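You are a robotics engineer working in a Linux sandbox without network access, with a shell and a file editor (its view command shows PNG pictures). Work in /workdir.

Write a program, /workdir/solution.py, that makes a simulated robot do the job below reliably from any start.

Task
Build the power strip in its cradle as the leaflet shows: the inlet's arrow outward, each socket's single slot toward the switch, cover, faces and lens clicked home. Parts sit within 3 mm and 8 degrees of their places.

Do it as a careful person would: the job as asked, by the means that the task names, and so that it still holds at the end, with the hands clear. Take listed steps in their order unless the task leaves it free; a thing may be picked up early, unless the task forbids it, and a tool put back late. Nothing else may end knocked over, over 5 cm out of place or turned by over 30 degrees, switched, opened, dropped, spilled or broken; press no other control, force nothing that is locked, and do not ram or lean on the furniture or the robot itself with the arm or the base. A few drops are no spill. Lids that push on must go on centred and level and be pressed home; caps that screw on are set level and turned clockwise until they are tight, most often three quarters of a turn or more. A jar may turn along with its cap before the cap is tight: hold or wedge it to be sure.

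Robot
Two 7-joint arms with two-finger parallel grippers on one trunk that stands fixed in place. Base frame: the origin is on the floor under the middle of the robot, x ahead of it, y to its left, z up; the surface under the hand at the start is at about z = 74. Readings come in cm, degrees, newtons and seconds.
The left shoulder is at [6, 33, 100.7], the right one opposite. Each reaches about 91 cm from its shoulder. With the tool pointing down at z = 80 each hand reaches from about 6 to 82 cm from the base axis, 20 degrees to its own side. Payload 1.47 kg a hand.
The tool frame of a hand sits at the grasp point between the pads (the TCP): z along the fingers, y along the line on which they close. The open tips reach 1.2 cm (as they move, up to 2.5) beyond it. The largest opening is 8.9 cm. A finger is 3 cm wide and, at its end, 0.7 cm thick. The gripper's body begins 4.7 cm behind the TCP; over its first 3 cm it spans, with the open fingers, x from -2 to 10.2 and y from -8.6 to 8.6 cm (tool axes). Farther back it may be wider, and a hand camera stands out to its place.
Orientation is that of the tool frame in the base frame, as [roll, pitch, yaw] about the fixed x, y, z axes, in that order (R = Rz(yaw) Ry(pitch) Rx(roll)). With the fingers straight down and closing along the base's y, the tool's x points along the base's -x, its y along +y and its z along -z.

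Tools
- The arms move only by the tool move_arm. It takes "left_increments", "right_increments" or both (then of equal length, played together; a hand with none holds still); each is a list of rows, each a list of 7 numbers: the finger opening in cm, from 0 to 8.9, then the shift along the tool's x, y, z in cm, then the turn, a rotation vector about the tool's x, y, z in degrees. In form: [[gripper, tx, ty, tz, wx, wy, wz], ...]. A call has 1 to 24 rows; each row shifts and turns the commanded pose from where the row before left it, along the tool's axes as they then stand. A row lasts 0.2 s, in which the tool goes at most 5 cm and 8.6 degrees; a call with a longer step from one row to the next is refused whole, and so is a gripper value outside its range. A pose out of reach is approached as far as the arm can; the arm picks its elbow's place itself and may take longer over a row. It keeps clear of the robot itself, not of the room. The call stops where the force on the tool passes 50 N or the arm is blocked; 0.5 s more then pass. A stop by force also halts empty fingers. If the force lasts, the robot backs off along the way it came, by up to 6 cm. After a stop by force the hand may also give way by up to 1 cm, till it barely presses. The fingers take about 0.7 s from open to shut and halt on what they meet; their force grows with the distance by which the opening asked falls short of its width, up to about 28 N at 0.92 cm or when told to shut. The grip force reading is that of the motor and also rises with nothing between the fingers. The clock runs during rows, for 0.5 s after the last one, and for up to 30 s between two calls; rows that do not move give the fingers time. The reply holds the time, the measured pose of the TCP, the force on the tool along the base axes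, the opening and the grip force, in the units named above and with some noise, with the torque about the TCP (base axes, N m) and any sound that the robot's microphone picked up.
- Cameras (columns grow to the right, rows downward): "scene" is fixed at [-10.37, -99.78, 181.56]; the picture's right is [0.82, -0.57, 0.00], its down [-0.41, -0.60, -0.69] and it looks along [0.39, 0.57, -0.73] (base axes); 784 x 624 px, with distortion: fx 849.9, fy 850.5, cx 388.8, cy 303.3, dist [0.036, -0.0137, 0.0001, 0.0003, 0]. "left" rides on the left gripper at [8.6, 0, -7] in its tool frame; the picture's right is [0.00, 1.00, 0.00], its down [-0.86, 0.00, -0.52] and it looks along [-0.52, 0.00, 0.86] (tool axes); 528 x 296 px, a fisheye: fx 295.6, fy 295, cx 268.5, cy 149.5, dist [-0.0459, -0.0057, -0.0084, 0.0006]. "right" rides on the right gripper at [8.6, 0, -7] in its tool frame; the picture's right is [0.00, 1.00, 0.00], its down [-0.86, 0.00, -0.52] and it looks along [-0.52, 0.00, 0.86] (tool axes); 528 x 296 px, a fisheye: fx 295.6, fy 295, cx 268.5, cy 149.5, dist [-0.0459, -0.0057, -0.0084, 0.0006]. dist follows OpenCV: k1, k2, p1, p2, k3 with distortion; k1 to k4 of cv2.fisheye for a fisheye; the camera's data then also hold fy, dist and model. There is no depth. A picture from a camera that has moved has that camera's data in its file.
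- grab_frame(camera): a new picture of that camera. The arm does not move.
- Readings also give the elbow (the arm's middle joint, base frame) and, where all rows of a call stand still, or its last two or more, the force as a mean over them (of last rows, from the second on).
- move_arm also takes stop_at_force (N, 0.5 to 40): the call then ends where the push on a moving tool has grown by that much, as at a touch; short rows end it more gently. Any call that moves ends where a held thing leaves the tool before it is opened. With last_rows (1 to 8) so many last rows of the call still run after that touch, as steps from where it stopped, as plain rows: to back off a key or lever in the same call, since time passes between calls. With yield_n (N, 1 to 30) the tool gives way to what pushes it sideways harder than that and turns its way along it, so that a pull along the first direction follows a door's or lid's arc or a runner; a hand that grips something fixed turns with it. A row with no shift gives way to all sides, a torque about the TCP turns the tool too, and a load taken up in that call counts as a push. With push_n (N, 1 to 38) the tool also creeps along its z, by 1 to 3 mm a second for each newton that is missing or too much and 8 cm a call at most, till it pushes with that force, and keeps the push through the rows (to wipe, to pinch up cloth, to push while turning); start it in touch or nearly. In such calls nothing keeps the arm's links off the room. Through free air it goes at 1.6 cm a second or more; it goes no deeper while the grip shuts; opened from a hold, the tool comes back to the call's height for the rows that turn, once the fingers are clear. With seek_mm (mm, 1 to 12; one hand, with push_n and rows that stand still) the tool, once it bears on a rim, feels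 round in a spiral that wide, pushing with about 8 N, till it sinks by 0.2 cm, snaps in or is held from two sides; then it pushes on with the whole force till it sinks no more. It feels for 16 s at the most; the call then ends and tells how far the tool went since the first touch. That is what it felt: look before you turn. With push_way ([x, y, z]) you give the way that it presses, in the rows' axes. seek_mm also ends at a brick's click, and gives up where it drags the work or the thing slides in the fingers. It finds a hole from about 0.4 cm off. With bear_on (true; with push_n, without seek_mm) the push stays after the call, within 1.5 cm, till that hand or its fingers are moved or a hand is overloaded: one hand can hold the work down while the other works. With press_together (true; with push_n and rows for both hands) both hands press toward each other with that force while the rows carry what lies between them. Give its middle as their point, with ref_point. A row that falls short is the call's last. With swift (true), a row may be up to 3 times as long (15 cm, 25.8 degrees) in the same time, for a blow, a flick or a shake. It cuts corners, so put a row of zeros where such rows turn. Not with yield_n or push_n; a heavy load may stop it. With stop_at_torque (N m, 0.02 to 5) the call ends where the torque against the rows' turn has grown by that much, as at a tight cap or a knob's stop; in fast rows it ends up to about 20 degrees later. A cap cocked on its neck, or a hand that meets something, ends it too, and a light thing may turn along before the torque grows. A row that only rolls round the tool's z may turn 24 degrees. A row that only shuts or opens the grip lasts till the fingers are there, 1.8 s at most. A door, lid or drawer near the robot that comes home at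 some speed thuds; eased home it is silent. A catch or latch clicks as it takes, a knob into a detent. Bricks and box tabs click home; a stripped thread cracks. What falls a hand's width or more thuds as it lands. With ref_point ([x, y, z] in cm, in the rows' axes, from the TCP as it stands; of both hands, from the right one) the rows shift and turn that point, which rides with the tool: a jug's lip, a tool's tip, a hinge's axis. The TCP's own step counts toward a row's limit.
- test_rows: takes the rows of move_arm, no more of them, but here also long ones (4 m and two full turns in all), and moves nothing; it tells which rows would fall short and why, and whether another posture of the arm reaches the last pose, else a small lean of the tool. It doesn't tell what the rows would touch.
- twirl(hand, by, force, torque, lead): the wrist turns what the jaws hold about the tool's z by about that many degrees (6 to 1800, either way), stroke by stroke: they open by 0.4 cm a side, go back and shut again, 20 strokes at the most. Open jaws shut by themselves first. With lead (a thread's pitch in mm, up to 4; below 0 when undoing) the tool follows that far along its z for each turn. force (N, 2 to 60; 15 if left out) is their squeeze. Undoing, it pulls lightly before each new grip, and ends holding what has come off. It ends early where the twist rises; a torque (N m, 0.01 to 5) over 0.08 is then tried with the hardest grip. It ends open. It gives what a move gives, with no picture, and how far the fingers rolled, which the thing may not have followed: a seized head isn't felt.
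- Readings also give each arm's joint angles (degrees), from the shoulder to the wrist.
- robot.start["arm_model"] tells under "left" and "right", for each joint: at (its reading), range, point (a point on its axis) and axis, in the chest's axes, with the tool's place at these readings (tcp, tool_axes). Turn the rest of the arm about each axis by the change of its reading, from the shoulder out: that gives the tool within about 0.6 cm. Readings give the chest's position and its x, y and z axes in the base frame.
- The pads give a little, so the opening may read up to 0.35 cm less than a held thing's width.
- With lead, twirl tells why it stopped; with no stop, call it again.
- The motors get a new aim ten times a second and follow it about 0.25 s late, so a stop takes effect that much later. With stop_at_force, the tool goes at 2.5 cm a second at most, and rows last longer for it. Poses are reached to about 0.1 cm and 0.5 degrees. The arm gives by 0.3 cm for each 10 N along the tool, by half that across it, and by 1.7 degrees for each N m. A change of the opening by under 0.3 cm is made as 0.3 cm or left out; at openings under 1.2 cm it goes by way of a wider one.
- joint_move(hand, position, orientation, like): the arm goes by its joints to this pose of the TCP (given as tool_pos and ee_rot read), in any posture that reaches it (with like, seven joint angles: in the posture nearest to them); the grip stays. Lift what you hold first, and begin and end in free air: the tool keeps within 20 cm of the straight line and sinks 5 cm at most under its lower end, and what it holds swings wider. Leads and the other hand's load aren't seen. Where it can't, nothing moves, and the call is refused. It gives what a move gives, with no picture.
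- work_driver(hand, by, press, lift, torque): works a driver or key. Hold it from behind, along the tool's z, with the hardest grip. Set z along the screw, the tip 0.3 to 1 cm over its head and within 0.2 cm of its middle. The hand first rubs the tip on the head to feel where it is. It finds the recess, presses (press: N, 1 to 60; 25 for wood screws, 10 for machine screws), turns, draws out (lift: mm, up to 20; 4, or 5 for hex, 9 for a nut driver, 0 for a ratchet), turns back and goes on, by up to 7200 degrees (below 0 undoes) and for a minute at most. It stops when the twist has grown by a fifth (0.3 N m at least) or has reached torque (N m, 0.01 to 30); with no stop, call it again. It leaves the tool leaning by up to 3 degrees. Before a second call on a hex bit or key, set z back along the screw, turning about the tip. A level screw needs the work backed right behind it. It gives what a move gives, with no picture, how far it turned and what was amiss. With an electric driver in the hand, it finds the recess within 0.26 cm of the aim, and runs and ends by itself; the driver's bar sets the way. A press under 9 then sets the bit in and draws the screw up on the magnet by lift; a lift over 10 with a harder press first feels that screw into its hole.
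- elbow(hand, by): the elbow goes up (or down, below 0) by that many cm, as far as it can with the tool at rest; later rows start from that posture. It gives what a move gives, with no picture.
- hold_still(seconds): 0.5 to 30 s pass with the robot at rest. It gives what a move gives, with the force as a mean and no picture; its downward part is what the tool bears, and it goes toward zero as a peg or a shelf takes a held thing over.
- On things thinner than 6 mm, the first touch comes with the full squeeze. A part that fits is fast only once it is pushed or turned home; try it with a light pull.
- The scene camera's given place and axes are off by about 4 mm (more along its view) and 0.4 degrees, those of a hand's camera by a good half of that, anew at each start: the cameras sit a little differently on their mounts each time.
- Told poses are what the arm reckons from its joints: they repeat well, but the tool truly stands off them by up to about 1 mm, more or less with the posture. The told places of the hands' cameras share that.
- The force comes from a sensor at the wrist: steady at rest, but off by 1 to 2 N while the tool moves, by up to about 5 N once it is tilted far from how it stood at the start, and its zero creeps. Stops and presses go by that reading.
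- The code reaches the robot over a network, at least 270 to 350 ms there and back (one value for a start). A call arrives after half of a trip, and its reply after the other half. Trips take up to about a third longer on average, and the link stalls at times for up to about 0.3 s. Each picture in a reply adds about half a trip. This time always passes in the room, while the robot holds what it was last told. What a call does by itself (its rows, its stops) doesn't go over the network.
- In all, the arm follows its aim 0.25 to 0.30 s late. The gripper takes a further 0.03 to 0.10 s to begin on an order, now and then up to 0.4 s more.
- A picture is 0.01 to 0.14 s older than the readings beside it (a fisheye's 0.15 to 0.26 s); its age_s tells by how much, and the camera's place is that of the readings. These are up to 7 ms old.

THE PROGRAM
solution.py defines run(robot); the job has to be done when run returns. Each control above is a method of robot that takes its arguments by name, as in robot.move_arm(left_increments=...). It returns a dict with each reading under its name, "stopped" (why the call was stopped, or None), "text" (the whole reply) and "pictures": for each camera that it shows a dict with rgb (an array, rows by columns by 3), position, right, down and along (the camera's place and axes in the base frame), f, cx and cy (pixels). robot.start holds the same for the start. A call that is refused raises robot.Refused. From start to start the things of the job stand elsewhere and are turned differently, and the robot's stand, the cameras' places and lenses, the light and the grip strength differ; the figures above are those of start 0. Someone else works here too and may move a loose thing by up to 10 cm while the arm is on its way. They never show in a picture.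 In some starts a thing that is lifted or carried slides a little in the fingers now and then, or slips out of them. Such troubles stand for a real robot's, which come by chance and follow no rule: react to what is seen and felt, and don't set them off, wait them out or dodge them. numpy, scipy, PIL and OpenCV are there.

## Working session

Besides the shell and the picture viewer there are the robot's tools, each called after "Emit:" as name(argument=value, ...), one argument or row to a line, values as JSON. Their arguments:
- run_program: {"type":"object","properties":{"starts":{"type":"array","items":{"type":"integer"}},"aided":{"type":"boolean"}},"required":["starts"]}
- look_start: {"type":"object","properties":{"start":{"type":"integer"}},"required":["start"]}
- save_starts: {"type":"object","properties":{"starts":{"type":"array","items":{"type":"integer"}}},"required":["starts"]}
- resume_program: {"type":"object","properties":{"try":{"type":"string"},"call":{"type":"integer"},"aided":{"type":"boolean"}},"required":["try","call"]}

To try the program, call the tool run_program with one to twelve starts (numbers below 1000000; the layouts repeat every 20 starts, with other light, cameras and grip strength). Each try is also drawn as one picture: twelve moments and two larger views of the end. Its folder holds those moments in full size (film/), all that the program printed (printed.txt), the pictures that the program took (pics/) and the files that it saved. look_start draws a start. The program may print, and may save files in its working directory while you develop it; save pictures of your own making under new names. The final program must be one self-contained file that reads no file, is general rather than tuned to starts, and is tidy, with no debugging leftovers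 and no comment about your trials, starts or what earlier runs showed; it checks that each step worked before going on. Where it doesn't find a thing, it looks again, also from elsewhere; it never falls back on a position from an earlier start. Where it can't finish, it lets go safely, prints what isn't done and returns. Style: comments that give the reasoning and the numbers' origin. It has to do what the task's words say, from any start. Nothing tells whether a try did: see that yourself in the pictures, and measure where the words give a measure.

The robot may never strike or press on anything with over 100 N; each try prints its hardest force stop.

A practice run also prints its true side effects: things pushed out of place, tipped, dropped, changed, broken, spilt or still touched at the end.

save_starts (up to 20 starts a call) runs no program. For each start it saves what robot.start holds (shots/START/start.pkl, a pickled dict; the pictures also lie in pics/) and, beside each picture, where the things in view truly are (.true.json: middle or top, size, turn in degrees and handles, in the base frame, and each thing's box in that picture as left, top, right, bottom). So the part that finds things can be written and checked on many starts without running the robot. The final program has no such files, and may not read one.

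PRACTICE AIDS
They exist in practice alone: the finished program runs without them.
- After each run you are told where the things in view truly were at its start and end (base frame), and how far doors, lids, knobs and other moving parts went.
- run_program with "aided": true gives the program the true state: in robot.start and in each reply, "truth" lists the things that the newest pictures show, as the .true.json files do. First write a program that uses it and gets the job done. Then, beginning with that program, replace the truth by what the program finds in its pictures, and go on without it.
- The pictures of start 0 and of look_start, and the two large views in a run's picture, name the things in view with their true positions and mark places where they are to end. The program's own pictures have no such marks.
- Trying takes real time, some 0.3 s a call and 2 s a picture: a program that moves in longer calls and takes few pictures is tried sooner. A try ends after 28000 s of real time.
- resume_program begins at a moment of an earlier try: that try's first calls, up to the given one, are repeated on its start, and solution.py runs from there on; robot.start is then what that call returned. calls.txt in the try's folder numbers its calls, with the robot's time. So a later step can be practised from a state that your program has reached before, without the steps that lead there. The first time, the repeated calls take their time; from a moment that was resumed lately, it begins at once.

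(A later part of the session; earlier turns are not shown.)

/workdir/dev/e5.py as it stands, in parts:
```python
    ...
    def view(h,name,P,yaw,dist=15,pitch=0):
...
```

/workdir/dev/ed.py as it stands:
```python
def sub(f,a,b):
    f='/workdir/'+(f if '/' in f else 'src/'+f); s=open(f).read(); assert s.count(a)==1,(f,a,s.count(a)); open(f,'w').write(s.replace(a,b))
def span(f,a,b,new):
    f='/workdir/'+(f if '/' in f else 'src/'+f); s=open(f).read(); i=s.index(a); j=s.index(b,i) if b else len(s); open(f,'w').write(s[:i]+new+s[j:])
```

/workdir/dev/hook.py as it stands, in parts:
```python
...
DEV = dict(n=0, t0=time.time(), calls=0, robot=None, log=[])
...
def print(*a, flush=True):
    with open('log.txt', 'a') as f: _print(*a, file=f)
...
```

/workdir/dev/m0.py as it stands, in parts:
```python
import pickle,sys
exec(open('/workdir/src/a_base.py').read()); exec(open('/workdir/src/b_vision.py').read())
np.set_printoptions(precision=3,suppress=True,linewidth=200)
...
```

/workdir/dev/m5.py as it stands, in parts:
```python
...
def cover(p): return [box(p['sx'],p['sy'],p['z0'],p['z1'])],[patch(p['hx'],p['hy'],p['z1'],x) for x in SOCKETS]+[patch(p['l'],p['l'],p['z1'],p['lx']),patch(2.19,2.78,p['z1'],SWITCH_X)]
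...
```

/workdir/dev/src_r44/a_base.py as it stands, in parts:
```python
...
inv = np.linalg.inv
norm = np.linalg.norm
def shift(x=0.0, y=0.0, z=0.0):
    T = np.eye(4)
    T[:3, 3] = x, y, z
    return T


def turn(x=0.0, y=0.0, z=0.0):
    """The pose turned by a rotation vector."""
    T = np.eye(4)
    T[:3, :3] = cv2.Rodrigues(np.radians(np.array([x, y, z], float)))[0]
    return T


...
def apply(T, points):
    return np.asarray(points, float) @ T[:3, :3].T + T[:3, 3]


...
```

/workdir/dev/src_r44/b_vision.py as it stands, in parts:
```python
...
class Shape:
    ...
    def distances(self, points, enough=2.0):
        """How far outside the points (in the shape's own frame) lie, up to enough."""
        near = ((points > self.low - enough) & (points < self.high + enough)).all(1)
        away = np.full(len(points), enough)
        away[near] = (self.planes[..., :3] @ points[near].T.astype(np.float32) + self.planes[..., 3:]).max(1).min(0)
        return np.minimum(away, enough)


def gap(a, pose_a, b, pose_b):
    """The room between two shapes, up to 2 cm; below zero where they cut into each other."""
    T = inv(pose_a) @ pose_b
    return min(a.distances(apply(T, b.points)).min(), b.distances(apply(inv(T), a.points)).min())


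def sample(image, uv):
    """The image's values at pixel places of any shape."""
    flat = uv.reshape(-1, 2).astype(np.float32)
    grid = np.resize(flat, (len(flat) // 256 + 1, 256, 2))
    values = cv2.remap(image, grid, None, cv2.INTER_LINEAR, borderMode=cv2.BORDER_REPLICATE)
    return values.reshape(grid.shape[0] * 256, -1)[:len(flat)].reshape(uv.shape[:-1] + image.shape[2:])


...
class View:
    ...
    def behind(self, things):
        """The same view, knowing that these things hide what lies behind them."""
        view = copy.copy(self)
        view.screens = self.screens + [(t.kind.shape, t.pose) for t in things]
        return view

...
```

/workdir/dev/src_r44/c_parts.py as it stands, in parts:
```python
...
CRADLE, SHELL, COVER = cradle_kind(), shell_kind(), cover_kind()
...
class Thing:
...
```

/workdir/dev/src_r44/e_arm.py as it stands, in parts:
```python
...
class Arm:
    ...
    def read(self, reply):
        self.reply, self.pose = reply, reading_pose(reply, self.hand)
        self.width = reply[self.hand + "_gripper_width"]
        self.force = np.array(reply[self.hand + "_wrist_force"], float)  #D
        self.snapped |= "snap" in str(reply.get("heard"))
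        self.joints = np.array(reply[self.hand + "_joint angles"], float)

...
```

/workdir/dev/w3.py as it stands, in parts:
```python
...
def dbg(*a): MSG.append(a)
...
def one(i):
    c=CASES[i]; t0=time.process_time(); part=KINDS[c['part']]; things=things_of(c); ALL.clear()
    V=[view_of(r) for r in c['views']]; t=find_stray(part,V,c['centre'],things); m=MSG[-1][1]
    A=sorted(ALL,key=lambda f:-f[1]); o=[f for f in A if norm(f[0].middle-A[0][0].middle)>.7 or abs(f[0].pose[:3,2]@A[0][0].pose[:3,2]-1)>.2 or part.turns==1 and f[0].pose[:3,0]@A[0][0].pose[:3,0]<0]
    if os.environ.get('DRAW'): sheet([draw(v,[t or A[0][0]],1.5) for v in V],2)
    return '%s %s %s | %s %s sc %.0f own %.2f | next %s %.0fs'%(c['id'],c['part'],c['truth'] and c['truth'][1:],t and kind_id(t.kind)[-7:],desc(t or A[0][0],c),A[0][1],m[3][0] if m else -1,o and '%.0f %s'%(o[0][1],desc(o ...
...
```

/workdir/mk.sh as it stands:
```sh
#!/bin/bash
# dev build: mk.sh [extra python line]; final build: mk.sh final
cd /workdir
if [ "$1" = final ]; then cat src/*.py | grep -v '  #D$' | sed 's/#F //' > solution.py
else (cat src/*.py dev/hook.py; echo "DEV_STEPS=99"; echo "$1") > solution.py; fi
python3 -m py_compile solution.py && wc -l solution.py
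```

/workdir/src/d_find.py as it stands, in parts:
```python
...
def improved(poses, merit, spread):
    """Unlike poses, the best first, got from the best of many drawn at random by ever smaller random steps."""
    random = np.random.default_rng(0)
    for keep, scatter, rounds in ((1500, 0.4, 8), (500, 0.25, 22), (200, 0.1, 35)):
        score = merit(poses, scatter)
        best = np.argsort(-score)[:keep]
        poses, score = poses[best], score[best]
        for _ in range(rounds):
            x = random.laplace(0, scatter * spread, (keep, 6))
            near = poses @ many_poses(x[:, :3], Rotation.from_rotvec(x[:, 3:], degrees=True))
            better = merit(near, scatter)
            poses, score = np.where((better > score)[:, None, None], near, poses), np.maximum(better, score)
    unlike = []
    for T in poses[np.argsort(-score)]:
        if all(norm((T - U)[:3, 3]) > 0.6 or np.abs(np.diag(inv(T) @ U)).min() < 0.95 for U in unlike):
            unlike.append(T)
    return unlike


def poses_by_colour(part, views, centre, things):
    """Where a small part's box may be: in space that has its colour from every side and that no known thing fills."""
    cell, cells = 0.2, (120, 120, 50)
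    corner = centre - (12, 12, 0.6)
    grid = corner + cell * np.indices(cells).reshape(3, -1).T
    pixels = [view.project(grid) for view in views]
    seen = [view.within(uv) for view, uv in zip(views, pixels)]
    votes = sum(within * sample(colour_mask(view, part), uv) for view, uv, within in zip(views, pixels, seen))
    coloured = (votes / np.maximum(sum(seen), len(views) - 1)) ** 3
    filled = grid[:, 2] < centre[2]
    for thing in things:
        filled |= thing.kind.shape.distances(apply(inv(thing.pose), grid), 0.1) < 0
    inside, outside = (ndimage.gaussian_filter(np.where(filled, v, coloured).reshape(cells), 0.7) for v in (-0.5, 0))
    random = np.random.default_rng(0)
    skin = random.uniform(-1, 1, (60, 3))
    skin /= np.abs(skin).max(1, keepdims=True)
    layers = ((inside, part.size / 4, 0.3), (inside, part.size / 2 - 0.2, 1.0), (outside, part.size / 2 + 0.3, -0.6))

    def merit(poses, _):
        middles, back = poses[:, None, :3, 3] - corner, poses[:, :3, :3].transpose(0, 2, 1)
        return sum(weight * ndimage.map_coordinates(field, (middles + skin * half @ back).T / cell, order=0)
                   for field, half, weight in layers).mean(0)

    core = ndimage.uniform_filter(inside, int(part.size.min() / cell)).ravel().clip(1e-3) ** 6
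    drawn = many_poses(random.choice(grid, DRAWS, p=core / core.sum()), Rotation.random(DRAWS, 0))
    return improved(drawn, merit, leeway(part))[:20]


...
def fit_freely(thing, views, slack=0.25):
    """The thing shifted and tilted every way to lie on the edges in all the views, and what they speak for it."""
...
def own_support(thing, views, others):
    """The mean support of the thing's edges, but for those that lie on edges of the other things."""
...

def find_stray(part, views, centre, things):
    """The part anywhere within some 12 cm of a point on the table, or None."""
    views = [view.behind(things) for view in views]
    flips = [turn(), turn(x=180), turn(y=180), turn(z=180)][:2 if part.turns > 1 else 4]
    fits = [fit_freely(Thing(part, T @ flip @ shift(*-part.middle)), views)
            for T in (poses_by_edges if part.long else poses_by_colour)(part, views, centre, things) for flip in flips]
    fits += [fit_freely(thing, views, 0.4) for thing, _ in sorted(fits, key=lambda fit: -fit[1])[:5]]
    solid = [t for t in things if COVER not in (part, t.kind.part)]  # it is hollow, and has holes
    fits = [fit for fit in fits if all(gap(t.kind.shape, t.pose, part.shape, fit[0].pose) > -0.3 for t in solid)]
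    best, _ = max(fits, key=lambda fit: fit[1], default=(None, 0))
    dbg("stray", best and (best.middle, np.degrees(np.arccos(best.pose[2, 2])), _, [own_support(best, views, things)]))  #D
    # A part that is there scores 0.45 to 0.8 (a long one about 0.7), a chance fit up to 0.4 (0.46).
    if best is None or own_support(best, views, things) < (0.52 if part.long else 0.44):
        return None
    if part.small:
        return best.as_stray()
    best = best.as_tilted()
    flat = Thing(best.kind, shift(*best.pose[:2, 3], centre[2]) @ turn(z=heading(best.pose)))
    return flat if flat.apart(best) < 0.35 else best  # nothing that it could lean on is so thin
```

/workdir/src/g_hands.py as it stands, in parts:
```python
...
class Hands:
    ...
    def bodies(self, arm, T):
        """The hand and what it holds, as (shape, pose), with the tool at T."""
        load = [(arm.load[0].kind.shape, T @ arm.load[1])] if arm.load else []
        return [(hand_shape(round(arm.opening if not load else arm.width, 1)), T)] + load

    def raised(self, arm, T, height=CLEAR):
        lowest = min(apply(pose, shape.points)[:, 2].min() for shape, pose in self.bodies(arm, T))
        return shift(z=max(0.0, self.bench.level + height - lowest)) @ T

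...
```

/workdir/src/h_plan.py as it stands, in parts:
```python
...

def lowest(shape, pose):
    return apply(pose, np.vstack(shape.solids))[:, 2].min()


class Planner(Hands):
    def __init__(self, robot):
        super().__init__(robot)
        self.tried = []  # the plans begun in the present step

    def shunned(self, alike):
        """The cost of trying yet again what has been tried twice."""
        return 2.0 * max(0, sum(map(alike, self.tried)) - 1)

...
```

```bash
cd /workdir && python3 dev/w1.py 45; ls dev/cases/45_* | wc -l; cat > /tmp/e2.py <<'EOF'
exec(open('/workdir/dev/ed.py').read())
span('d_find.py','    filled = grid[:, 2] < centre[2]\n','    random = np.random.default_rng(0)\n    skin','''    filled, covered = grid[:, 2] < centre[2], np.zeros(len(grid), bool)
    for thing in things:
        within = thing.kind.shape.distances(apply(inv(thing.pose), grid), 0.1) < 0
        filled |= within
        covered |= within & (thing.kind.part is COVER and thing.loose)  # a part may stick in one of its holes
    inside, outside = (ndimage.gaussian_filter(np.where(filled, value, coloured).reshape(cells), 0.7)
                       for value in (np.where(covered, 0.15, -0.5), 0))
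''')
span('d_find.py','def find_stray(','    dbg("stray"','''def can_lie(thing, things, level):
    """Whether a fit rests on the table or on a known thing, and cuts into none but the hollow cover."""
    gaps = {t: gap(t.kind.shape, t.pose, thing.kind.shape, thing.pose) for t in things}
    return (min(lowest(thing.kind.shape, thing.pose) - level, *gaps.values()) < 1.0
            and all(norm(t.middle - thing.middle) > 0.8 for t in things if t.kind.small and thing.kind.small)
            and all(gaps[t] > -0.3 or COVER in (thing.kind, t.kind.part) for t in things))


def find_stray(part, views, centre, things):
    """The part anywhere within some 12 cm of a point on the table, or None."""
    views = [view.behind(things) for view in views]
    flips = [turn(), turn(x=180), turn(y=180), turn(z=180)][:2 if part.turns > 1 else 4]
    fits = [fit_freely(Thing(part, T @ flip @ shift(*-part.middle)), views)
            for T in (poses_by_edges if part.long else poses_by_colour)(part, views, centre, things) for flip in flips]
    fits += [fit_freely(thing, views, 0.4) for thing, _ in sorted(fits, key=lambda fit: -fit[1])[:5]]
    best, _ = max((fit for fit in fits if can_lie(fit[0], things, centre[2])), key=lambda f: f[1], default=(None, 0))
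''')
span('h_plan.py','def lowest(','class Planner','')
sub('b_vision.py','def sample(image, uv):','''def lowest(shape, pose):
    return apply(pose, np.vstack(shape.solids))[:, 2].min()


def sample(image, uv):''')
sub('g_hands.py','''        lowest = min(apply(pose, shape.points)[:, 2].min() for shape, pose in self.bodies(arm, T))
        return shift(z=max(0.0, self.bench.level + height - lowest)) @ T''','''        low = min(lowest(*body) for body in self.bodies(arm, T))
        return shift(z=max(0.0, self.bench.level + height - low)) @ T''')
EOF
python3 /tmp/e2.py; ./mk.sh final; sed -i 's/things=things_of(c); ALL.clear()/things=things_of(c); ALL.clear(); things=[t for t in things if not (t.loose and t.kind.small and t.kind.part.telltale\&part.telltale and (part.long or sum(u.kind.part is t.kind.part for u in things)>t.kind.part.count))]/' dev/w3.py; (OMP_NUM_THREADS=1 nohup python3 dev/w3.py '/45_|/44_26_183|/44_2[39]_3' > /tmp/w3.txt 2>&1 &) ; sleep 540; cut -c1-125 /tmp/w3.txt
```

```text
53
2329 solution.py
44:23:310 resistor (-91.0, 9) | esistor err [-0.1 -0.1 -0.2] yaw -80 tilt 40 sc 103 own 0.51 | next 102 err [-0.  -0.1 -0.1] 
44:26:183 switch (-90.0, 104) | switch err [-0.  0.  0.] yaw -93 tilt 107 sc 492 own 0.68 | next 294 err [-0.1 -0.5  0.1] yaw
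44:29:303 resistor (90.0, 0) | esistor err [ 0.  0. -0.] yaw 85 tilt 109 sc 119 own 0.48 | next 119 err [ 0.1 -0.  -0.1] yaw 
45:0:215 contact block (167.0, 0) | t block err [ 0.1 -0.1 -0. ] yaw -14 tilt 2 sc 258 own 0.52 | next 209 err [ 0.   0.  -0.
45:0:405 shutter (-36.0, 0) | shutter err [ 0.1  0.1 -0. ] yaw -35 tilt 2 sc 267 own 0.63 | next 245 err [ 0.1  0.1 -0.2] yaw
45:10:215 switch (-130.0, 90) | switch err [ 0.   0.  -0.1] yaw 120 tilt 89 sc 396 own 0.66 | next 274 err [ 0.1 -0.4 -0.1] y
45:10:374 resistor (-77.0, 90) | None err [  0.5 -16.4  -2. ] yaw 104 tilt 70 sc 0 own 0.00 | next 0 err [  0.5 -16.4  -2. ] 
45:10:389 resistor (-77.0, 90) | esistor err [-0.  0. -0.] yaw 119 tilt 147 sc 153 own 0.82 | next 152 err [-0.  0. -0.] yaw 
45:10:475 contact block (-3.0, 90) | t block err [ 0.  -0.1 -0.1] yaw 180 tilt 92 sc 299 own 0.54 | next 113 err [ 0.1  0.1 -
45:10:512 contact block (-3.0, 90) | None err [-0.2 -0.2  0.3] yaw -2 tilt 176 sc 18 own 0.24 | next 13 err [-0.1 -0.4  0.2] 
45:10:750 contact block [] | None err [ 50.09 -46.81  75.89] yaw -121 tilt 166 sc -62 own 0.11 | next -81 err [ 44.86 -44.04 
45:10:793 contact block [] | None err [54.26 10.16 76.77] yaw 13 tilt 106 sc 134 own 0.18 | next 68 err [54.29 10.72 76.44] y
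45:10:833 contact block (-3.0, 90) | None err [18.8 10.3 -1.7] yaw 175 tilt 96 sc 136 own 0.14 | next 107 err [18.9 10.  -0.8
45:10:851 contact block (-3.0, 90) | None err [ 16.4 -17.2   0.4] yaw 1 tilt 110 sc 146 own 0.06 | next 141 err [ 16.6 -17.2 
45:11:191 resistor (127.0, 135) | None err [0.3 0.4 0.3] yaw 135 tilt 83 sc 0 own 0.00 | next 0 err [0.3 0.4 0.3] yaw 135 til
45:11:231 resistor (127.0, 135) | None err [-10.9   8.7   5. ] yaw 75 tilt 135 sc 26 own 0.11 | next 24 err [-10.4   8.6   5.
45:11:362 resistor [] | None err [ 50.13 -52.38  82.49] yaw 119 tilt 37 sc -22 own -1.00 | next -23 err [ 50.02 -52.53  82.34
45:11:523 shutter (55.0, 90) | shutter err [ 0.1 -0.   0. ] yaw 128 tilt 92 sc 176 own 0.61 | next 156 err [-0. -0. -0.] yaw 
45:11:714 shutter (128.0, 180) | shutter err [ 0.1 -0.  -0.2] yaw -51 tilt 177 sc 180 own 0.65 | next 165 err [ 0.1 -0.   0. 
45:1:169 inlet (-16.0, 0) | inlet err [ 0.1  0.  -0. ] yaw -16 tilt 2 sc 406 own 0.66 | next 325 err [ 0.1  0.  -0. ] yaw -16
45:1:336 resistor (-177.0, 45) | None err [ 2.  -0.5  0.7] yaw -7 tilt 79 sc 0 own 0.00 | next 0 err [ 2.  -0.5  0.7] yaw -7 
45:1:369 resistor (-177.0, 45) | None err [ 2.7 -6.6  1.1] yaw -86 tilt 96 sc 0 own 0.00 | next 0 err [ 2.7 -6.6  1.1] yaw -8
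45:2:179 inlet (84.0, 45) | None err [-0.2  0.4  0.2] yaw 173 tilt 90 sc 170 own 0.44 | next 157 err [0.3 0.4 0.2] yaw -7 til
45:2:211 inlet (84.0, 45) | inlet err [-0.2  0.4  0.2] yaw 173 tilt 90 sc 141 own 0.45 | next 121 err [-0.2  0.4  0.2] yaw 17
45:2:93 shell (-97.0, 0) | shell err [0.  0.  0.1] yaw -97 tilt 0 sc 2847 own 0.68 | next 2009 err [ 0.   0.  -0.1] yaw 83 ti
45:3:263 contact block (60.0, 0) | t block err [0.1 0.1 0.1] yaw -120 tilt 1 sc 435 own 0.57 | next 396 err [ 0.1  0.1 -0.3] 
45:3:396 contact block (90.0, 90) | None err [-0.3  0.2  1.5] yaw -90 tilt 170 sc 84 own 0.41 | next 62 err [ -0.3 -10.    1.
45:3:427 contact block (90.0, 90) | None err [-0.4 -0.3  1.9] yaw -178 tilt 169 sc 61 own 0.32 | next 48 err [0.  0.1 2.8] ya
45:3:554 contact block [] | None err [ 40.34 -55.25  76.46] yaw 79 tilt 82 sc 47 own 0.11 | next -10 err [ 39.56 -55.6   76.0
45:3:746 shutter (1.0, 90) | None err [ 6.4 -3.2 -0.2] yaw -155 tilt 176 sc 154 own 0.06 | next 143 err [ 6.4 -3.2 -0. ] yaw 
45:3:788 shutter (1.0, 90) | None err [ 6.4 -3.2  0. ] yaw -155 tilt 2 sc 198 own 0.03 | next 187 err [ 6.3 -3.2 -0.1] yaw -1
45:3:836 shutter [] | None err [ 41.77 -21.25  77.34] yaw -90 tilt 179 sc 200 own 0.11 | next 187 err [ 41.76 -21.24  77.57] 
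45:3:900 shutter [] | None err [ 40.24 -53.42  73.95] yaw 82 tilt 167 sc 37 own 0.07 | next 30 err [ 39.93 -53.63  74.53] yaw
45:4:183 switch (-102.0, 180) | None err [ 0.2 -0.3  2. ] yaw -89 tilt 144 sc 78 own 0.26 | next 61 err [ 0.1 -0.9  2.4] yaw 
45:4:215 switch (-102.0, 180) | None err [ 0.3 -0.3  2.2] yaw -89 tilt 143 sc 51 own 0.23 | next 33 err [ 0.  -0.7  2.7] yaw 
45:4:264 switch [] | None err [ 57.68 -18.5   79.78] yaw -3 tilt 168 sc 39 own 0.28 | next 12 err [ 57.47 -19.07  78.76] yaw 
45:4:333 switch [] | None err [ 34.15 -42.14  82.28] yaw 180 tilt 111 sc 14 own -1.00 | next 2 err [ 34.16 -43.06  82.29] yaw
45:5:235 contact block (13.0, 90) | t block err [-0.   0.1  0. ] yaw 13 tilt 91 sc 379 own 0.59 | next 127 err [ 0.  -0.2  0.
45:5:276 contact block (13.0, 90) | None err [-11.3  12.6  -0.6] yaw -156 tilt 98 sc 222 own 0.17 | next 160 err [-11.2  11.8
45:5:410 contact block [] | None err [ 39.21 -42.68  75.65] yaw -100 tilt 124 sc 17 own 0.14 | next 8 err [ 38.99 -42.86  75.
45:5:454 contact block [] | t block err [ 45.   -14.76  77.51] yaw 132 tilt 114 sc 222 own 0.45 | next 170 err [ 44.77 -15.64
45:5:548 contact block (57.0, 90) | None err [ -2.4 -14.4  -1.9] yaw 87 tilt 83 sc 163 own 0.17 | next 156 err [ -1.7 -14.3  
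45:5:567 contact block (57.0, 90) | None err [ 0.3 -0.3  0.5] yaw 57 tilt 178 sc 76 own 0.27 | next 46 err [-0.   0.1  0.4] y
45:6:94 shell (-90.0, 0) | shell err [-0.  0.  0.] yaw -90 tilt 0 sc 2551 own 0.64 | next 1738 err [-0.  0. -0.] yaw 90 tilt 
45:7:170 inlet (-176.0, 145) | inlet err [-0.   0.1 -0.1] yaw -177 tilt 91 sc 358 own 0.63 | next 344 err [-0.   0.1 -0.1] ya
45:7:437 contact block (-170.0, 0) | t block err [-0.  -0.1  0.1] yaw 10 tilt 1 sc 598 own 0.66 | next 322 err [-0.  -0.1 -0.
45:7:526 contact block (-176.0, 90) | t block err [ 0. -0.  0.] yaw -178 tilt 91 sc 436 own 0.66 | next 282 err [ 0.1 -0.4  0
```

```bash
cd /workdir && cat > /tmp/e3.py <<'EOF'
exec(open('/workdir/dev/ed.py').read())
sub('d_find.py','''    # A part that is there scores 0.45 to 0.8 (a long one about 0.7), a chance fit up to 0.4 (0.46).
    if best is None or own_support(best, views, things) < (0.52 if part.long else 0.44):''','''    # A part that is there scores 0.5 to 0.8 (a long one about 0.7), a chance fit up to 0.45.
    if best is None or own_support(best, views, things) < (0.5 if part.long else 0.46):''')
EOF
python3 /tmp/e3.py; tail -n +48 /tmp/w3.txt | cut -c1-110; cat src/a_base.py src/e_arm.py
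```

```text
"""Build the power strip in its cradle, in the leaflet's order.

Everything is measured with the hand cameras. A survey from above finds the cradle and the parts by their
colours and edges; a touch gives the table's height, and the cradle serves to calibrate both cameras. Each
part is then looked at again from close by, taken, sighted together with the strip, lowered till it touches,
pressed home and checked. One that has been moved or has fallen is searched for and stood up again.
"""
import collections
import contextlib
import copy
import functools
import itertools

import cv2
import numpy as np
from scipy import ndimage
from scipy.spatial import ConvexHull
from scipy.spatial.transform import Rotation

# --------------------------------------------------------------------------------------------------
# Poses are 4 x 4 matrices; lengths are in cm and angles in degrees.
# --------------------------------------------------------------------------------------------------

inv = np.linalg.inv
norm = np.linalg.norm


def shift(x=0.0, y=0.0, z=0.0):
    T = np.eye(4)
    T[:3, 3] = x, y, z
    return T


def turn(x=0.0, y=0.0, z=0.0):
    """The pose turned by a rotation vector."""
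    T = np.eye(4)
    T[:3, :3] = cv2.Rodrigues(np.radians(np.array([x, y, z], float)))[0]
    return T


def twist(v):
    """Six numbers (shift, rotation vector) as a pose."""
    return shift(*v[:3]) @ turn(*v[3:])


def untwist(T):
    return np.r_[T[:3, 3], Rotation.from_matrix(T[:3, :3]).as_rotvec(degrees=True)]


def apply(T, points):
    return np.asarray(points, float) @ T[:3, :3].T + T[:3, 3]


def wrap(angle):
    return (angle + 180.0) % 360.0 - 180.0


def heading(T):
    """The turn about the vertical, read from the y axis, which a lean of the tool leaves level."""
    return np.degrees(np.arctan2(-T[0, 1], T[1, 1]))


def tool_pose(position, yaw, lean=0.0):
    """Fingers down. At yaw 0 the camera is on the -x side; a lean above 0 lifts it over the tips."""
    return shift(*position) @ turn(z=yaw) @ turn(y=180.0 + lean)


def lean_of(T):
    R = (turn(z=-heading(T)) @ T)[:3, :3]
    return np.degrees(np.arctan2(-R[0, 2], -R[2, 2]))


# --------------------------------------------------------------------------------------------------
# The arms
# --------------------------------------------------------------------------------------------------

OPEN = 8.9


class Trouble(Exception):
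    """A step did not work out; the text says how."""


class NoWay(Trouble):
    """A hand cannot get to where it was sent."""


class Slip(Trouble):
    def __init__(self, kind, where):
        super().__init__(f"the {kind.name} slipped out of the fingers")
        self.part, self.where = kind.part, where


class Kinematics:
    """One arm, from robot.start["arm_model"], used with its elbow straight up (third joint at 0)."""

    def __init__(self, start, hand):
        model = start["arm_model"][hand]
        chest = np.eye(4)
        chest[:3, :3] = np.array(start["chest axes"], float).T
        chest[:3, 3] = start["chest position"]
        self.at = np.array(model["at"], float)
        self.limits = np.array(model["range"], float)
        self.points = apply(chest, model["point"])
        self.axes = np.array(model["axis"], float) @ chest[:3, :3].T
        self.axes /= norm(self.axes, axis=1, keepdims=True)
        self.tool = shift(*model["tcp"])
        self.tool[:3, :3] = Rotation.from_matrix(np.array(model["tool_axes"], float).T).as_matrix()
        self.tool = chest @ self.tool
        self.shoulder = self.points[0]

    def forward(self, q):
        """The tool's pose, and a point and the axis of each joint."""
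        steps = Rotation.from_rotvec(self.axes * np.radians(q - self.at)[:, None]).as_matrix()
        T, points, axes = np.eye(4), np.zeros((7, 3)), np.zeros((7, 3))
        for i, step in enumerate(steps):
            points[i], axes[i] = apply(T, self.points[i]), T[:3, :3] @ self.axes[i]
            T[:3, 3] = points[i] - T[:3, :3] @ step @ self.points[i]
            T[:3, :3] = T[:3, :3] @ step
        return T @ self.tool, points, axes

    def azimuth(self, T):
        d = T[:3, 3] - self.shoulder
        return np.degrees(np.arctan2(d[1], d[0]))

    def solve(self, T):
        """Joint angles for the pose, or None (damped least squares from a half-bent arm)."""
        q = np.array([self.azimuth(T) * self.axes[0, 2], 0, 0, 100, 0, 80, 0.0])
        now, _, axes = self.forward(q)
        q[6] = wrap((heading(T) - heading(now)) * np.sign(axes[6, 2]))
        for _ in range(20):
            now, points, axes = self.forward(q)
            error = np.r_[T[:3, 3] - now[:3, 3], 30 * cv2.Rodrigues(T[:3, :3] @ now[:3, :3].T)[0][:, 0]]
            if norm(error) < 0.05:
                return wrap(q)
            J = np.vstack([np.cross(axes, now[:3, 3] - points).T, 30 * axes.T])
            J[:, 2] = 0
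            step = np.degrees(J.T @ np.linalg.solve(J @ J.T + 0.5 * np.eye(6), error))
            q += step * min(1.0, 25 / np.abs(step).max())
        return None

    def reaches(self, T, spare=1.0):
        """Whether all joints stay inside their range, with degrees to spare for a drifted elbow.

        The elbow is straight at 23 degrees, and the wrist would flip round where its bend passes 0. The
        robot halts a wrist that comes within some 9 cm of the line through its shoulders.
        """
        if abs(wrap(heading(T) - self.azimuth(T))) < 14 * spare:
            return False
        q, margins = self.solve(T), spare * np.array([10, 5, 0, 4, 10, 5, 17])
        if q is None or (q < self.limits[:, 0] + margins).any() or (q > self.limits[:, 1] - margins).any():
            return False
        ahead, aside, above = self.forward(q)[1][5] - self.shoulder * (1, 0, 1)
        clear = ahead + np.clip(above - 12, 0, 5) > 11 + 3 * spare or abs(aside) > 52
        return clear and q[3] > 28 + 12 * spare and q[5] > 4 + 6 * spare


def reading_pose(reply, hand):
    T = shift(*reply[hand + "_tool_pos"])
    T[:3, :3] = Rotation.from_euler("xyz", reply[hand + "_ee_rot"], degrees=True).as_matrix()
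    return T


def between(a, b, step=4.8):
    """Poses from a to b on a straight line, in steps that one row can take."""
    move, rotation = b[:3, 3] - a[:3, 3], untwist(inv(a) @ b)[3:]
    n = int(max(norm(move) / step, norm(rotation) / 8.2)) + 1
    return [shift(*(move * i / n)) @ a @ turn(*(rotation * i / n)) for i in range(1, n + 1)]


class Arm:
    def __init__(self, robot, hand):
        self.robot, self.hand = robot, hand
        self.side = 1 if hand == "left" else -1
        self.kinematics = Kinematics(robot.start, hand)
        self.lens = np.zeros(6)
        self.load = None  # (thing, its pose in the tool's frame) while the fingers hold it
        self.held_width = 0.0
        self.snapped = False  # whether a snap has been heard since the last grasp
        self.read(robot.start)
        self.aim, self.opening = self.pose, min(self.width, OPEN)
        self.mount = inv(self.pose) @ told_pose(robot.start["pictures"][hand])

    def read(self, reply):
        self.reply, self.pose = reply, reading_pose(reply, self.hand)
        self.width = reply[self.hand + "_gripper_width"]
        self.force = np.array(reply[self.hand + "_wrist_force"], float)  #D
        self.snapped |= "snap" in str(reply.get("heard"))
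        self.joints = np.array(reply[self.hand + "_joint angles"], float)

    def look(self):
        return View(self.robot.grab_frame(camera=self.hand)["pictures"][self.hand], self)

    def play(self, poses, **options):
        """Send the tool through the poses, one row each. Gives the reason if it was stopped."""
        steps = [untwist(inv(a) @ b) for a, b in zip([self.aim] + poses, poses)]
        for first in range(0, len(steps), 24):
            rows = [[float(v) for v in (self.opening, *step)] for step in steps[first:first + 24]]
            self.read(self.robot.move_arm(**{self.hand + "_increments": rows}, **options))
            self.aim = poses[first + len(rows) - 1]
            dbg_move(self, rows, options)  #D
            off = untwist(inv(self.pose) @ self.aim)
            stopped = self.reply["stopped"] or (norm(off[:3]) > 1.2 or norm(off[3:]) > 3) and "the arm fell short"
            if stopped:
                break
        # Rows count from the commanded pose, which is not told. The arm leaves steps under 0.08 cm and
        # 0.5 degrees for later, so that much of the difference from the reading is still owed.
        if stopped and "stop_at_force" in options:
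            self.aim = shift(z=self.pose[2, 3] - self.aim[2, 3]) @ self.aim
        elif stopped:
            self.aim = self.pose
        elif norm(steps[-1][:3]) > 0.1:
            self.aim = self.pose @ turn(*np.clip(off[3:], -0.4, 0.4))
        if self.load and (self.width < self.held_width - 0.25 or "left the tool" in str(stopped)):
            (thing, held), self.load, self.aim = self.load, None, self.pose
            raise Slip(thing.kind, (self.pose @ held)[:3, 3])
        return stopped

    def go(self, poses, **options):
        """The same where nothing should be in the way."""
        stopped = self.play(poses, **options)
        if stopped:
            raise Trouble(f"the {self.hand} hand was stopped: {stopped}")

    def rise(self, by):
        self.go(between(self.aim, shift(z=by) @ self.aim, 2.5))

    def grip(self, opening):
        self.opening = float(np.clip(opening, 0.0, OPEN))
        self.play([self.aim])

    def sink(self, T, force, beyond=0.0, step=0.5):
        """Line up over T and go down to it, or beyond it, till the push has grown by force.

        Gives how far above T the tool is then.
        """
        over = shift(z=self.aim[2, 3] - T[2, 3] - 0.15) @ T
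        self.play(between(self.aim, over) + between(over, shift(z=-beyond) @ T, step), stop_at_force=force)
        return self.pose[2, 3] - T[2, 3]

    def swing(self, T):
        """To the pose by the joints, which also puts the elbow back on top. For an empty hand, high up."""
        angles = Rotation.from_matrix(T[:3, :3]).as_euler("xyz", degrees=True)
        self.read(self.robot.joint_move(hand=self.hand, position=T[:3, 3].tolist(), orientation=angles.tolist(),
                                        like=self.kinematics.solve(T).tolist()))
        dbg("swing", self.hand, self.joints, self.reply["stopped"])  #D
        self.aim = self.pose

    def lift_elbow(self):
        """The elbow drifts sideways as the hand turns; on top it is clear of the table and the other arm."""
        if abs(self.joints[2]) > 35:
            self.read(self.robot.elbow(hand=self.hand, by=40.0))
            dbg("elbow", self.joints, (self.pose - self.aim)[:3, 3], self.reply["stopped"])  #D

    @property
    def wound_up(self):
        """With the upper arm upright or the wrist straight, two joints may have turned far against each other."""
        return abs(self.joints[2]) > 80 or self.joints[5] < 0

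    def course(self, a, b):
        """Poses from a to b along a straight line, turning the way round that the last joint allows.

        That joint is at its stop where the camera faces the shoulder, so the hand's heading is counted
        from there, 0 to 360, and changes evenly.
        """
        azimuth = self.kinematics.azimuth
        round_a, round_b = ((heading(T) - azimuth(T)) % 360 for T in (a, b))
        path = []
        for t in np.linspace(0, 1, int(norm((b - a)[:3, 3]) / 4.5 + abs(round_b - round_a) / 30) + 2)[1:]:
            T = shift(*(a + (b - a) * t)[:3, 3])
            lean = lean_of(a) + (lean_of(b) - lean_of(a)) * t
            T = b if t == 1 else tool_pose(T[:3, 3], azimuth(T) + round_a + (round_b - round_a) * t, lean)
            path += between(path[-1] if path else a, T)
        return path
```

```bash
cd /workdir && cat src/b_vision.py; (OMP_NUM_THREADS=1 nohup python3 dev/w3.py '/37_(1|2|3|6|19)_' > /tmp/w3b.txt 2>&1 &)
```

```text
# --------------------------------------------------------------------------------------------------
# Seeing: the edges of a known shape are fitted to the edges in the pictures
# --------------------------------------------------------------------------------------------------

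def box(sx, sy, z0, z1, x=0.0, y=0.0, bevel=(0, 0, 0, 0), bevel_height=0.0):
    """The corners of a box; bevel draws its top in on the -x, +x, -y and +y side."""
    xs, ys = (x - sx / 2, x + sx / 2), (y - sy / 2, y + sy / 2)
    top = itertools.product((xs[0] + bevel[0], xs[1] - bevel[1]), (ys[0] + bevel[2], ys[1] - bevel[3]), (z1,))
    return np.array(list(itertools.product(xs, ys, (z0, z1 - bevel_height))) + list(top))


def drum(radius, z0, z1, sides=20):
    a = np.arange(sides) * 2 * np.pi / sides
    return np.array([(radius * np.cos(t), radius * np.sin(t), z) for t in a for z in (z0, z1)])


def hidden(planes, eye, points):
    """Which points lie behind or inside one of the convex solids given by their planes (solids, n, 4)."""
    at_points = planes[..., :3] @ points.T.astype(np.float32) + planes[..., 3:]
    rate = (planes[..., :3] @ eye.astype(np.float32) + planes[..., 3])[..., None] - at_points
    cross = -at_points / np.where(np.abs(rate) < 1e-6, 1e-6, rate)
    enter = np.where(rate <= -1e-6, cross, 0).max(1)
    leave = np.where(rate > -1e-6, cross, 1).min(1)
    return (enter < leave).any(0)


class Shape:
    """Convex solids, and points along their edges and round the polygons printed on the first one."""

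    def __init__(self, solids, prints=(), step=0.15, plain=(), rounding=0.0):
        """Solids numbered in plain only hide things; rounding is the radius of the first solid's edges."""
        self.solids, self.prints, self.settings = solids, prints, (step, plain, rounding)
        corners = np.vstack(solids)
        self.low, self.high = corners.min(0), corners.max(0)
        hulls = [ConvexHull(s) for s in solids]
        faces = [np.unique(h.equations.round(5), axis=0) for h in hulls]
        most = max(map(len, faces))
        planes = np.array([np.vstack([f] + [f[:1]] * (most - len(f))) for f in faces], np.float32)
        self.planes = planes + np.float32([0, 0, 0, 0.012])  # drawn in, so that no edge hides itself
        self.bounds = np.float32([np.c_[np.vstack([np.eye(3), -np.eye(3)]), np.r_[-self.high, self.low]]])
        edges = []
        for p in prints:
            out = faces[0][np.argmax(faces[0] @ np.append(p.mean(0), 1)), :3]
            edges += [(a, b, out, out, -1) for a, b in zip(p, np.roll(p, 1, 0))]
        for k, h in enumerate(hulls):
            for i, j in zip(np.repeat(np.arange(len(h.simplices)), 3), h.neighbors.ravel()):
                n1, n2 = h.equations[i, :3], h.equations[j, :3]
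                if i < j and n1 @ n2 < 0.9999 and k not in plain:
                    edges.append((*h.points[np.intersect1d(h.simplices[i], h.simplices[j])], n1, n2, k))
        rows = []
        for a, b, n1, n2, k in edges:
            length = norm(b - a)
            margin = min(0.08, length / 2)  # corners are blurred
            n = max(int((length - 2 * margin) / step) + 1, 3 * (k < 0))
            for t in margin + (np.arange(n) + 0.5) / n * (length - 2 * margin):
                rows.append(np.r_[a + (b - a) * t / length, (b - a) / length, n1, n2, k])
        rows = np.array(rows).reshape(-1, 13)
        # Where an edge runs in or along another solid there is no line to be seen.
        inside = (planes[..., :3] @ rows[:, :3].T + planes[..., 3:]).max(1) < 0.01
        rows = rows[(inside.sum(0) <= 1) | (rows[:, 12] < 0)]
        self.points, self.tangents, self.side1, self.side2 = np.split(rows[:, :12], 4, axis=1)
        self.rounding = rounding * (rows[:, 12:13] == 0)
        # The facets of a round thing show only at its outline.
        self.smooth = ((self.side1 * self.side2).sum(1) > 0.9) & (rows[:, 12] >= 0)

    def placed(self, T):
        return Shape([apply(T, s) for s in self.solids], [apply(T, p) for p in self.prints], *self.settings)

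    def visible(self, eye):
        """The edge points seen from eye (in the shape's own frame): their numbers and where they show."""
        sight = eye - self.points
        front1, front2 = (sight * self.side1).sum(1) > 0, (sight * self.side2).sum(1) > 0
        index = np.flatnonzero(np.where(self.smooth, front1 != front2, front1 | front2))
        index = index[~hidden(self.planes, eye, self.points[index])]
        # A rounded edge shows where the sight line grazes it, or else half way round.
        corner = (self.side1 + self.side2)[index]
        graze = np.cross(self.tangents[index], sight[index])
        graze *= np.sign((graze * corner).sum(1, keepdims=True))
        out = np.where((front1 != front2)[index, None], graze, corner)
        out /= norm(out, axis=1, keepdims=True) + 1e-9
        return index, self.points[index] + self.rounding[index] * (out - corner)

    def distances(self, points, enough=2.0):
        """How far outside the points (in the shape's own frame) lie, up to enough."""
        near = ((points > self.low - enough) & (points < self.high + enough)).all(1)
        away = np.full(len(points), enough)
        away[near] = (self.planes[..., :3] @ points[near].T.astype(np.float32) + self.planes[..., 3:]).max(1).min(0)
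        return np.minimum(away, enough)


def gap(a, pose_a, b, pose_b):
    """The room between two shapes, up to 2 cm; below zero where they cut into each other."""
    T = inv(pose_a) @ pose_b
    return min(a.distances(apply(T, b.points)).min(), b.distances(apply(inv(T), a.points)).min())


def lowest(shape, pose):
    return apply(pose, np.vstack(shape.solids))[:, 2].min()


def sample(image, uv):
    """The image's values at pixel places of any shape."""
    flat = uv.reshape(-1, 2).astype(np.float32)
    grid = np.resize(flat, (len(flat) // 256 + 1, 256, 2))
    values = cv2.remap(image, grid, None, cv2.INTER_LINEAR, borderMode=cv2.BORDER_REPLICATE)
    return values.reshape(grid.shape[0] * 256, -1)[:len(flat)].reshape(uv.shape[:-1] + image.shape[2:])


UNLIKELY = 0.008  # the support that a fit must gain to stray by one standard deviation


def clearness(contrast):
    """From 0 for the grain of a picture (2 grey levels a pixel) to 1 for any plain edge."""
    return np.clip((contrast - 2.0) / 10.0, 0, 1)


def balanced(image):
    """Without its colour cast; the blue table top serves as the grey card."""
    blue = image[(image[..., 2] > 1.5 * image[..., 0]) & (image[..., 2] > 50)]
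    return image * (np.float32([57, 92, 129]) / np.median(blue, 0)) if len(blue) > 3000 else image


def told_pose(picture):
    T = shift(*picture["position"])
    T[:3, :3] = Rotation.from_matrix(np.array([picture["right"], picture["down"], picture["along"]]).T).as_matrix()
    return T


class View:
    """One picture. arm.lens is the error of the camera's told place, which calibrating finds."""

    def __init__(self, picture, arm):
        self.arm, self.data = arm, picture
        self.rgb = np.asarray(picture["rgb"])[..., :3]
        self.image = cv2.GaussianBlur(self.rgb.astype(np.float32), (0, 0), 0.6)
        self.balanced = balanced(self.image)
        self.told = told_pose(picture)
        self.tool = self.told @ inv(arm.mount)
        self.fingers = finger_shape(round(arm.width, 1))
        self.screens = [(self.fingers, self.tool)]  # what may stand in front of the thing looked at

    @property
    def pose(self):
        return self.told @ twist(self.arm.lens)

    def pixels(self, q):
        """Points in the camera's frame to pixels, by OpenCV's fisheye model."""
        c, k = self.data, self.data["dist"]
        r = np.hypot(q[..., 0], q[..., 1]) + 1e-9
        a = np.minimum(np.arctan2(r, q[..., 2]), 1.35)  # the polynomial turns back beyond that
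        b = a * a
        s = a * (1 + b * (k[0] + b * (k[1] + b * (k[2] + b * k[3])))) / r
        return np.stack([q[..., 0] * s * c["f"] + c["cx"], q[..., 1] * s * c["fy"] + c["cy"]], -1)

    def project(self, points):
        return self.pixels(apply(inv(self.pose), points))

    def within(self, uv, margin=4):
        rows, columns = self.rgb.shape[:2]
        return ((uv > margin) & (uv < (columns - 1 - margin, rows - 1 - margin))).all(-1)

    def behind(self, things):
        """The same view, knowing that these things hide what lies behind them."""
        view = copy.copy(self)
        view.screens = self.screens + [(t.kind.shape, t.pose) for t in things]
        return view

    def screened(self, points):
        """Which points (base frame) are behind the screens."""
        behind = np.zeros(len(points), bool)
        eye = self.pose[:3, 3]
        for shape, pose in self.screens:
            back = inv(pose)
            local, local_eye = apply(back, points), apply(back, eye)
            near = np.flatnonzero(hidden(shape.bounds, local_eye, local) & ~behind)
            behind[near] = hidden(shape.planes, local_eye, local[near])
        return behind

    def slopes(self, uv, normal, reach):
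        """How steeply the colour changes along each normal, at every half pixel within reach."""
        steps = np.arange(-2 * int(np.ceil(reach)) - 1, 2 * int(np.ceil(reach)) + 2) / 2
        along = normal[:, ::-1] * (1, -1)
        line = uv[:, None] + steps[None, :, None] * normal[:, None]
        profile = sum(sample(self.image, line + s * along[:, None]) for s in (-1.0, 0.0, 1.0)) / 3
        return steps[1:-1], norm(profile[:, 2:] - profile[:, :-2], axis=-1)

    def edge_offsets(self, uv, normal, reach):
        """How far along each normal the likeliest edge lies (pixels), and its contrast."""
        steps, slope = self.slopes(uv, normal, reach + 1)
        before, peak, after = slope[:, :-2], slope[:, 1:-1], slope[:, 2:]
        merit = np.sqrt(peak) * np.exp(-(steps[1:-1] / reach) ** 2) * ((peak >= before) & (peak > after))
        best = (np.arange(len(uv)), merit.argmax(1))
        bend = np.minimum(before[best] - 2 * peak[best] + after[best], -1e-6)
        offset = steps[1:-1][best[1]] + np.clip(0.25 * (before[best] - after[best]) / bend, -0.5, 0.5)
        return offset, peak[best] * (merit[best] > 0)

    def likely_offsets(self, uv, normal, moves):
        """Up to four unlike ways to move the points together onto edges, the best first.

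        moves holds their pixels per standard deviation of each unknown. Thin walls have edges side by
        side, where the nearest is often the wrong one, so many moves are drawn and the best are improved.
        """
        ways, sizes, _ = np.linalg.svd(moves, full_matrices=False)
        moves = (ways * sizes)[:, sizes > 0.2 * np.sqrt(len(uv))]
        some = slice(None, None, len(uv) // 250 + 1)
        steps, slope = self.slopes(uv[some], normal[some], min(45.0, 3 + 2.5 * norm(moves, axis=1).max()))
        peaks = clearness(slope) * (slope >= ndimage.maximum_filter1d(slope, 3))
        random = np.random.default_rng(0)
        tries = np.zeros((1, moves.shape[1]))
        for count, scatter, blur in ((3000, 1.0, 2.0), (40, 0.25, 1.3), (40, 0.08, 1.0)):
            field = np.max([np.roll(peaks, i, 1) * np.exp(-(i / 2 / blur) ** 2) for i in range(-6, 7)], axis=0)
            near = tries + scatter * random.standard_normal((count, *tries.shape))
            near[0] = tries
            index = np.clip(np.rint(2 * (near @ moves[some].T - steps[0])).astype(int), 0, len(steps) - 1)
            merit = field[np.arange(len(field)), index].mean(-1) - UNLIKELY * (near ** 2).sum(-1)
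            if len(tries) == 1:
                tries = near[np.argsort(-merit[:, 0])[:30], 0]
            else:
                tries = near[merit.argmax(0), np.arange(30)][np.argsort(-merit.max(0))]
        found = []
        for offsets in tries @ moves.T:
            if all(np.abs(offsets - other).max() > 2.5 for other in found):
                found.append(offsets)
        return found[:4]


def seen_edges(view, shape, in_camera):
    """The shape's edge points that the view shows: numbers, places, pixels and normals in the picture."""
    index, local = shape.visible(inv(in_camera)[:3, 3])
    points = apply(in_camera, local)
    uv = view.pixels(points)
    along = view.pixels(points + 0.01 * shape.tangents[index] @ in_camera[:3, :3].T) - uv
    length = norm(along, axis=1)
    keep = view.within(uv) & (length * norm(points, axis=1) > 0.003 * view.data["f"])  # not seen end on
    keep[keep] = ~view.screened(apply(view.pose, points[keep]))
    return index[keep], local[keep], uv[keep], along[keep, ::-1] * (1, -1) / length[keep, None]


def support(view, uv, normal):
    """For each point: 1 where a clear edge runs through it, down to 0."""
    if len(uv) == 0:
        return np.zeros(0)
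    offset, contrast = view.edge_offsets(uv, normal, 2)
    return clearness(contrast) * np.exp(-offset ** 2)


def linearised(terms, x):
    """For each picture: its view, the edge points' pixels and normals, and how they move with x."""
    for _, group in itertools.groupby(terms, lambda term: id(term[0].image)):
        rows = []
        for view, shape, place in group:
            T = place(x)
            _, local, uv, normal = seen_edges(view, shape, T)
            if len(uv):
                moved = np.array([apply(place(x + dx), local) for dx in np.eye(len(x)) * 1e-3])
                rows.append((uv, normal, ((view.pixels(moved) - uv) * normal).sum(-1).T * 1e3))
        if rows:
            yield (view, *map(np.vstack, zip(*rows)))


def stepped(x, spread, J, miss, weight, scales):
    """One step of least squares that heeds the less a point, the farther it stays beyond the scale."""
    step = np.zeros(len(x))
    for scale in scales:
        w = weight / (1 + ((miss - J @ step) / scale) ** 2) ** 2
        step = np.linalg.solve(J.T @ (J * w[:, None]) + np.diag(spread ** -2.0), J.T @ (w * miss) - x / spread ** 2)
    return x + step


def refined(terms, spread, x):
    """From x to the nearest edges. Gives the new x and the mean support."""
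    for reach in (2.5, 1.5, 1.5):
        seen = [(J, *view.edge_offsets(uv, normal, reach)) for view, uv, normal, J in linearised(terms, x)]
        if not seen:
            return x, 0.0
        J, miss, contrast = map(np.concatenate, zip(*seen))
        weight, last = clearness(contrast), x
        x = stepped(x, spread, J, miss, weight, [0.35 * reach] * 4)
    return x, (weight * np.exp(-(miss - J @ (x - last)) ** 2)).mean()


def fit_edges(terms, spread, search=True):
    """Find the numbers x that lay the shapes' edges on the pictures' edges; gives x and the mean support.

    Each term is (view, shape, function from x to the shape's pose in the camera's frame); spread is how
    far each number is expected from zero.
    """
    spread = np.asarray(spread, float)
    starts = [np.zeros(len(spread))]
    seen = list(linearised(terms, starts[0])) if search else []
    for misses in zip(*(view.likely_offsets(uv, normal, J * spread) for view, uv, normal, J in seen)):
        starts.append(stepped(starts[0], spread, np.vstack([s[3] for s in seen]), np.concatenate(misses),
                              1.0, (100, 8, 4, 2)))
    fits = [refined(terms, spread, x) for x in starts]
    return max(fits, key=lambda fit: fit[1] - UNLIKELY * ((fit[0] / spread) ** 2).sum())
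```

```bash
cd /workdir && ./mk.sh final && cat > dev/tidy.py <<'EOF'
import ast,re,collections
s=open('/workdir/solution.py').read(); t=ast.parse(s)
print('long',[i+1 for i,l in enumerate(s.splitlines()) if len(l)>120], 'dbg',re.findall(r'dbg|DEV|#D|#F|truth|open\(|trial|earlier run',s))
use=collections.Counter([n.id for n in ast.walk(t) if isinstance(n,ast.Name) and isinstance(n.ctx,ast.Load)]+[n.attr for n in ast.walk(t) if isinstance(n,ast.Attribute) and isinstance(n.ctx,ast.Load)])
print('unused defs',[n.name for n in ast.walk(t) if isinstance(n,(ast.FunctionDef,ast.ClassDef)) and not use[n.name] and n.name[:2]!='__'])
print('unused attrs',{n.attr for n in ast.walk(t) if isinstance(n,ast.Attribute) and isinstance(n.ctx,ast.Store) and not use[n.attr]})
print('unused globals',{n.id for b in t.body if isinstance(b,ast.Assign) for n in ast.walk(b) if isinstance(n,ast.Name) and isinstance(n.ctx,ast.Store) and not use[n.id]})
import builtins
G={n.id for b in t.body if not isinstance(b,(ast.FunctionDef,ast.ClassDef)) for n in ast.walk(b) if isinstance(n,ast.Name) and isinstance(n.ctx,ast.Store)}|{b.name for b in t.body if isinstance(b,(ast.FunctionDef,ast.ClassDef))}|{(a.asname or a.name) for b in t.body if isinstance(b,(ast.Import,ast.ImportFrom)) for a in b.names}|set(dir(builtins))
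tops=[b for b in t.body if isinstance(b,ast.FunctionDef)]+[f for b in t.body if isinstance(b,ast.ClassDef) for f in b.body if isinstance(f,ast.FunctionDef)]
for f in tops:
    st={n.id for n in ast.walk(f) if isinstance(n,ast.Name) and isinstance(n.ctx,ast.Store)}|{n.arg for n in ast.walk(f) if isinstance(n,ast.arg)}|{n.name for n in ast.walk(f) if isinstance(n,(ast.FunctionDef,ast.ExceptHandler)) and n is not f and n.name}
    ld={n.id for n in ast.walk(f) if isinstance(n,ast.Name) and isinstance(n.ctx,ast.Load)}
    if st-ld-{'_','self'}: print(f.name,'unused',st-ld-{'_','self'})
    if ld-st-(G-{'part'}): print(f.name,'undefined',ld-st-(G-{'part'}))
EOF
python3 dev/tidy.py; cp solution.py final_v2.py; rm -rf dev/src_r46; cp -r src dev/src_r46
```

```text
2329 solution.py
long [] dbg []
unused defs ['run']
unused attrs set()
unused globals set()
seeds unused {'count'}
calibrate unused {'fit'}
strip_offset unused {'fit'}
set_down unused {'high'}
```

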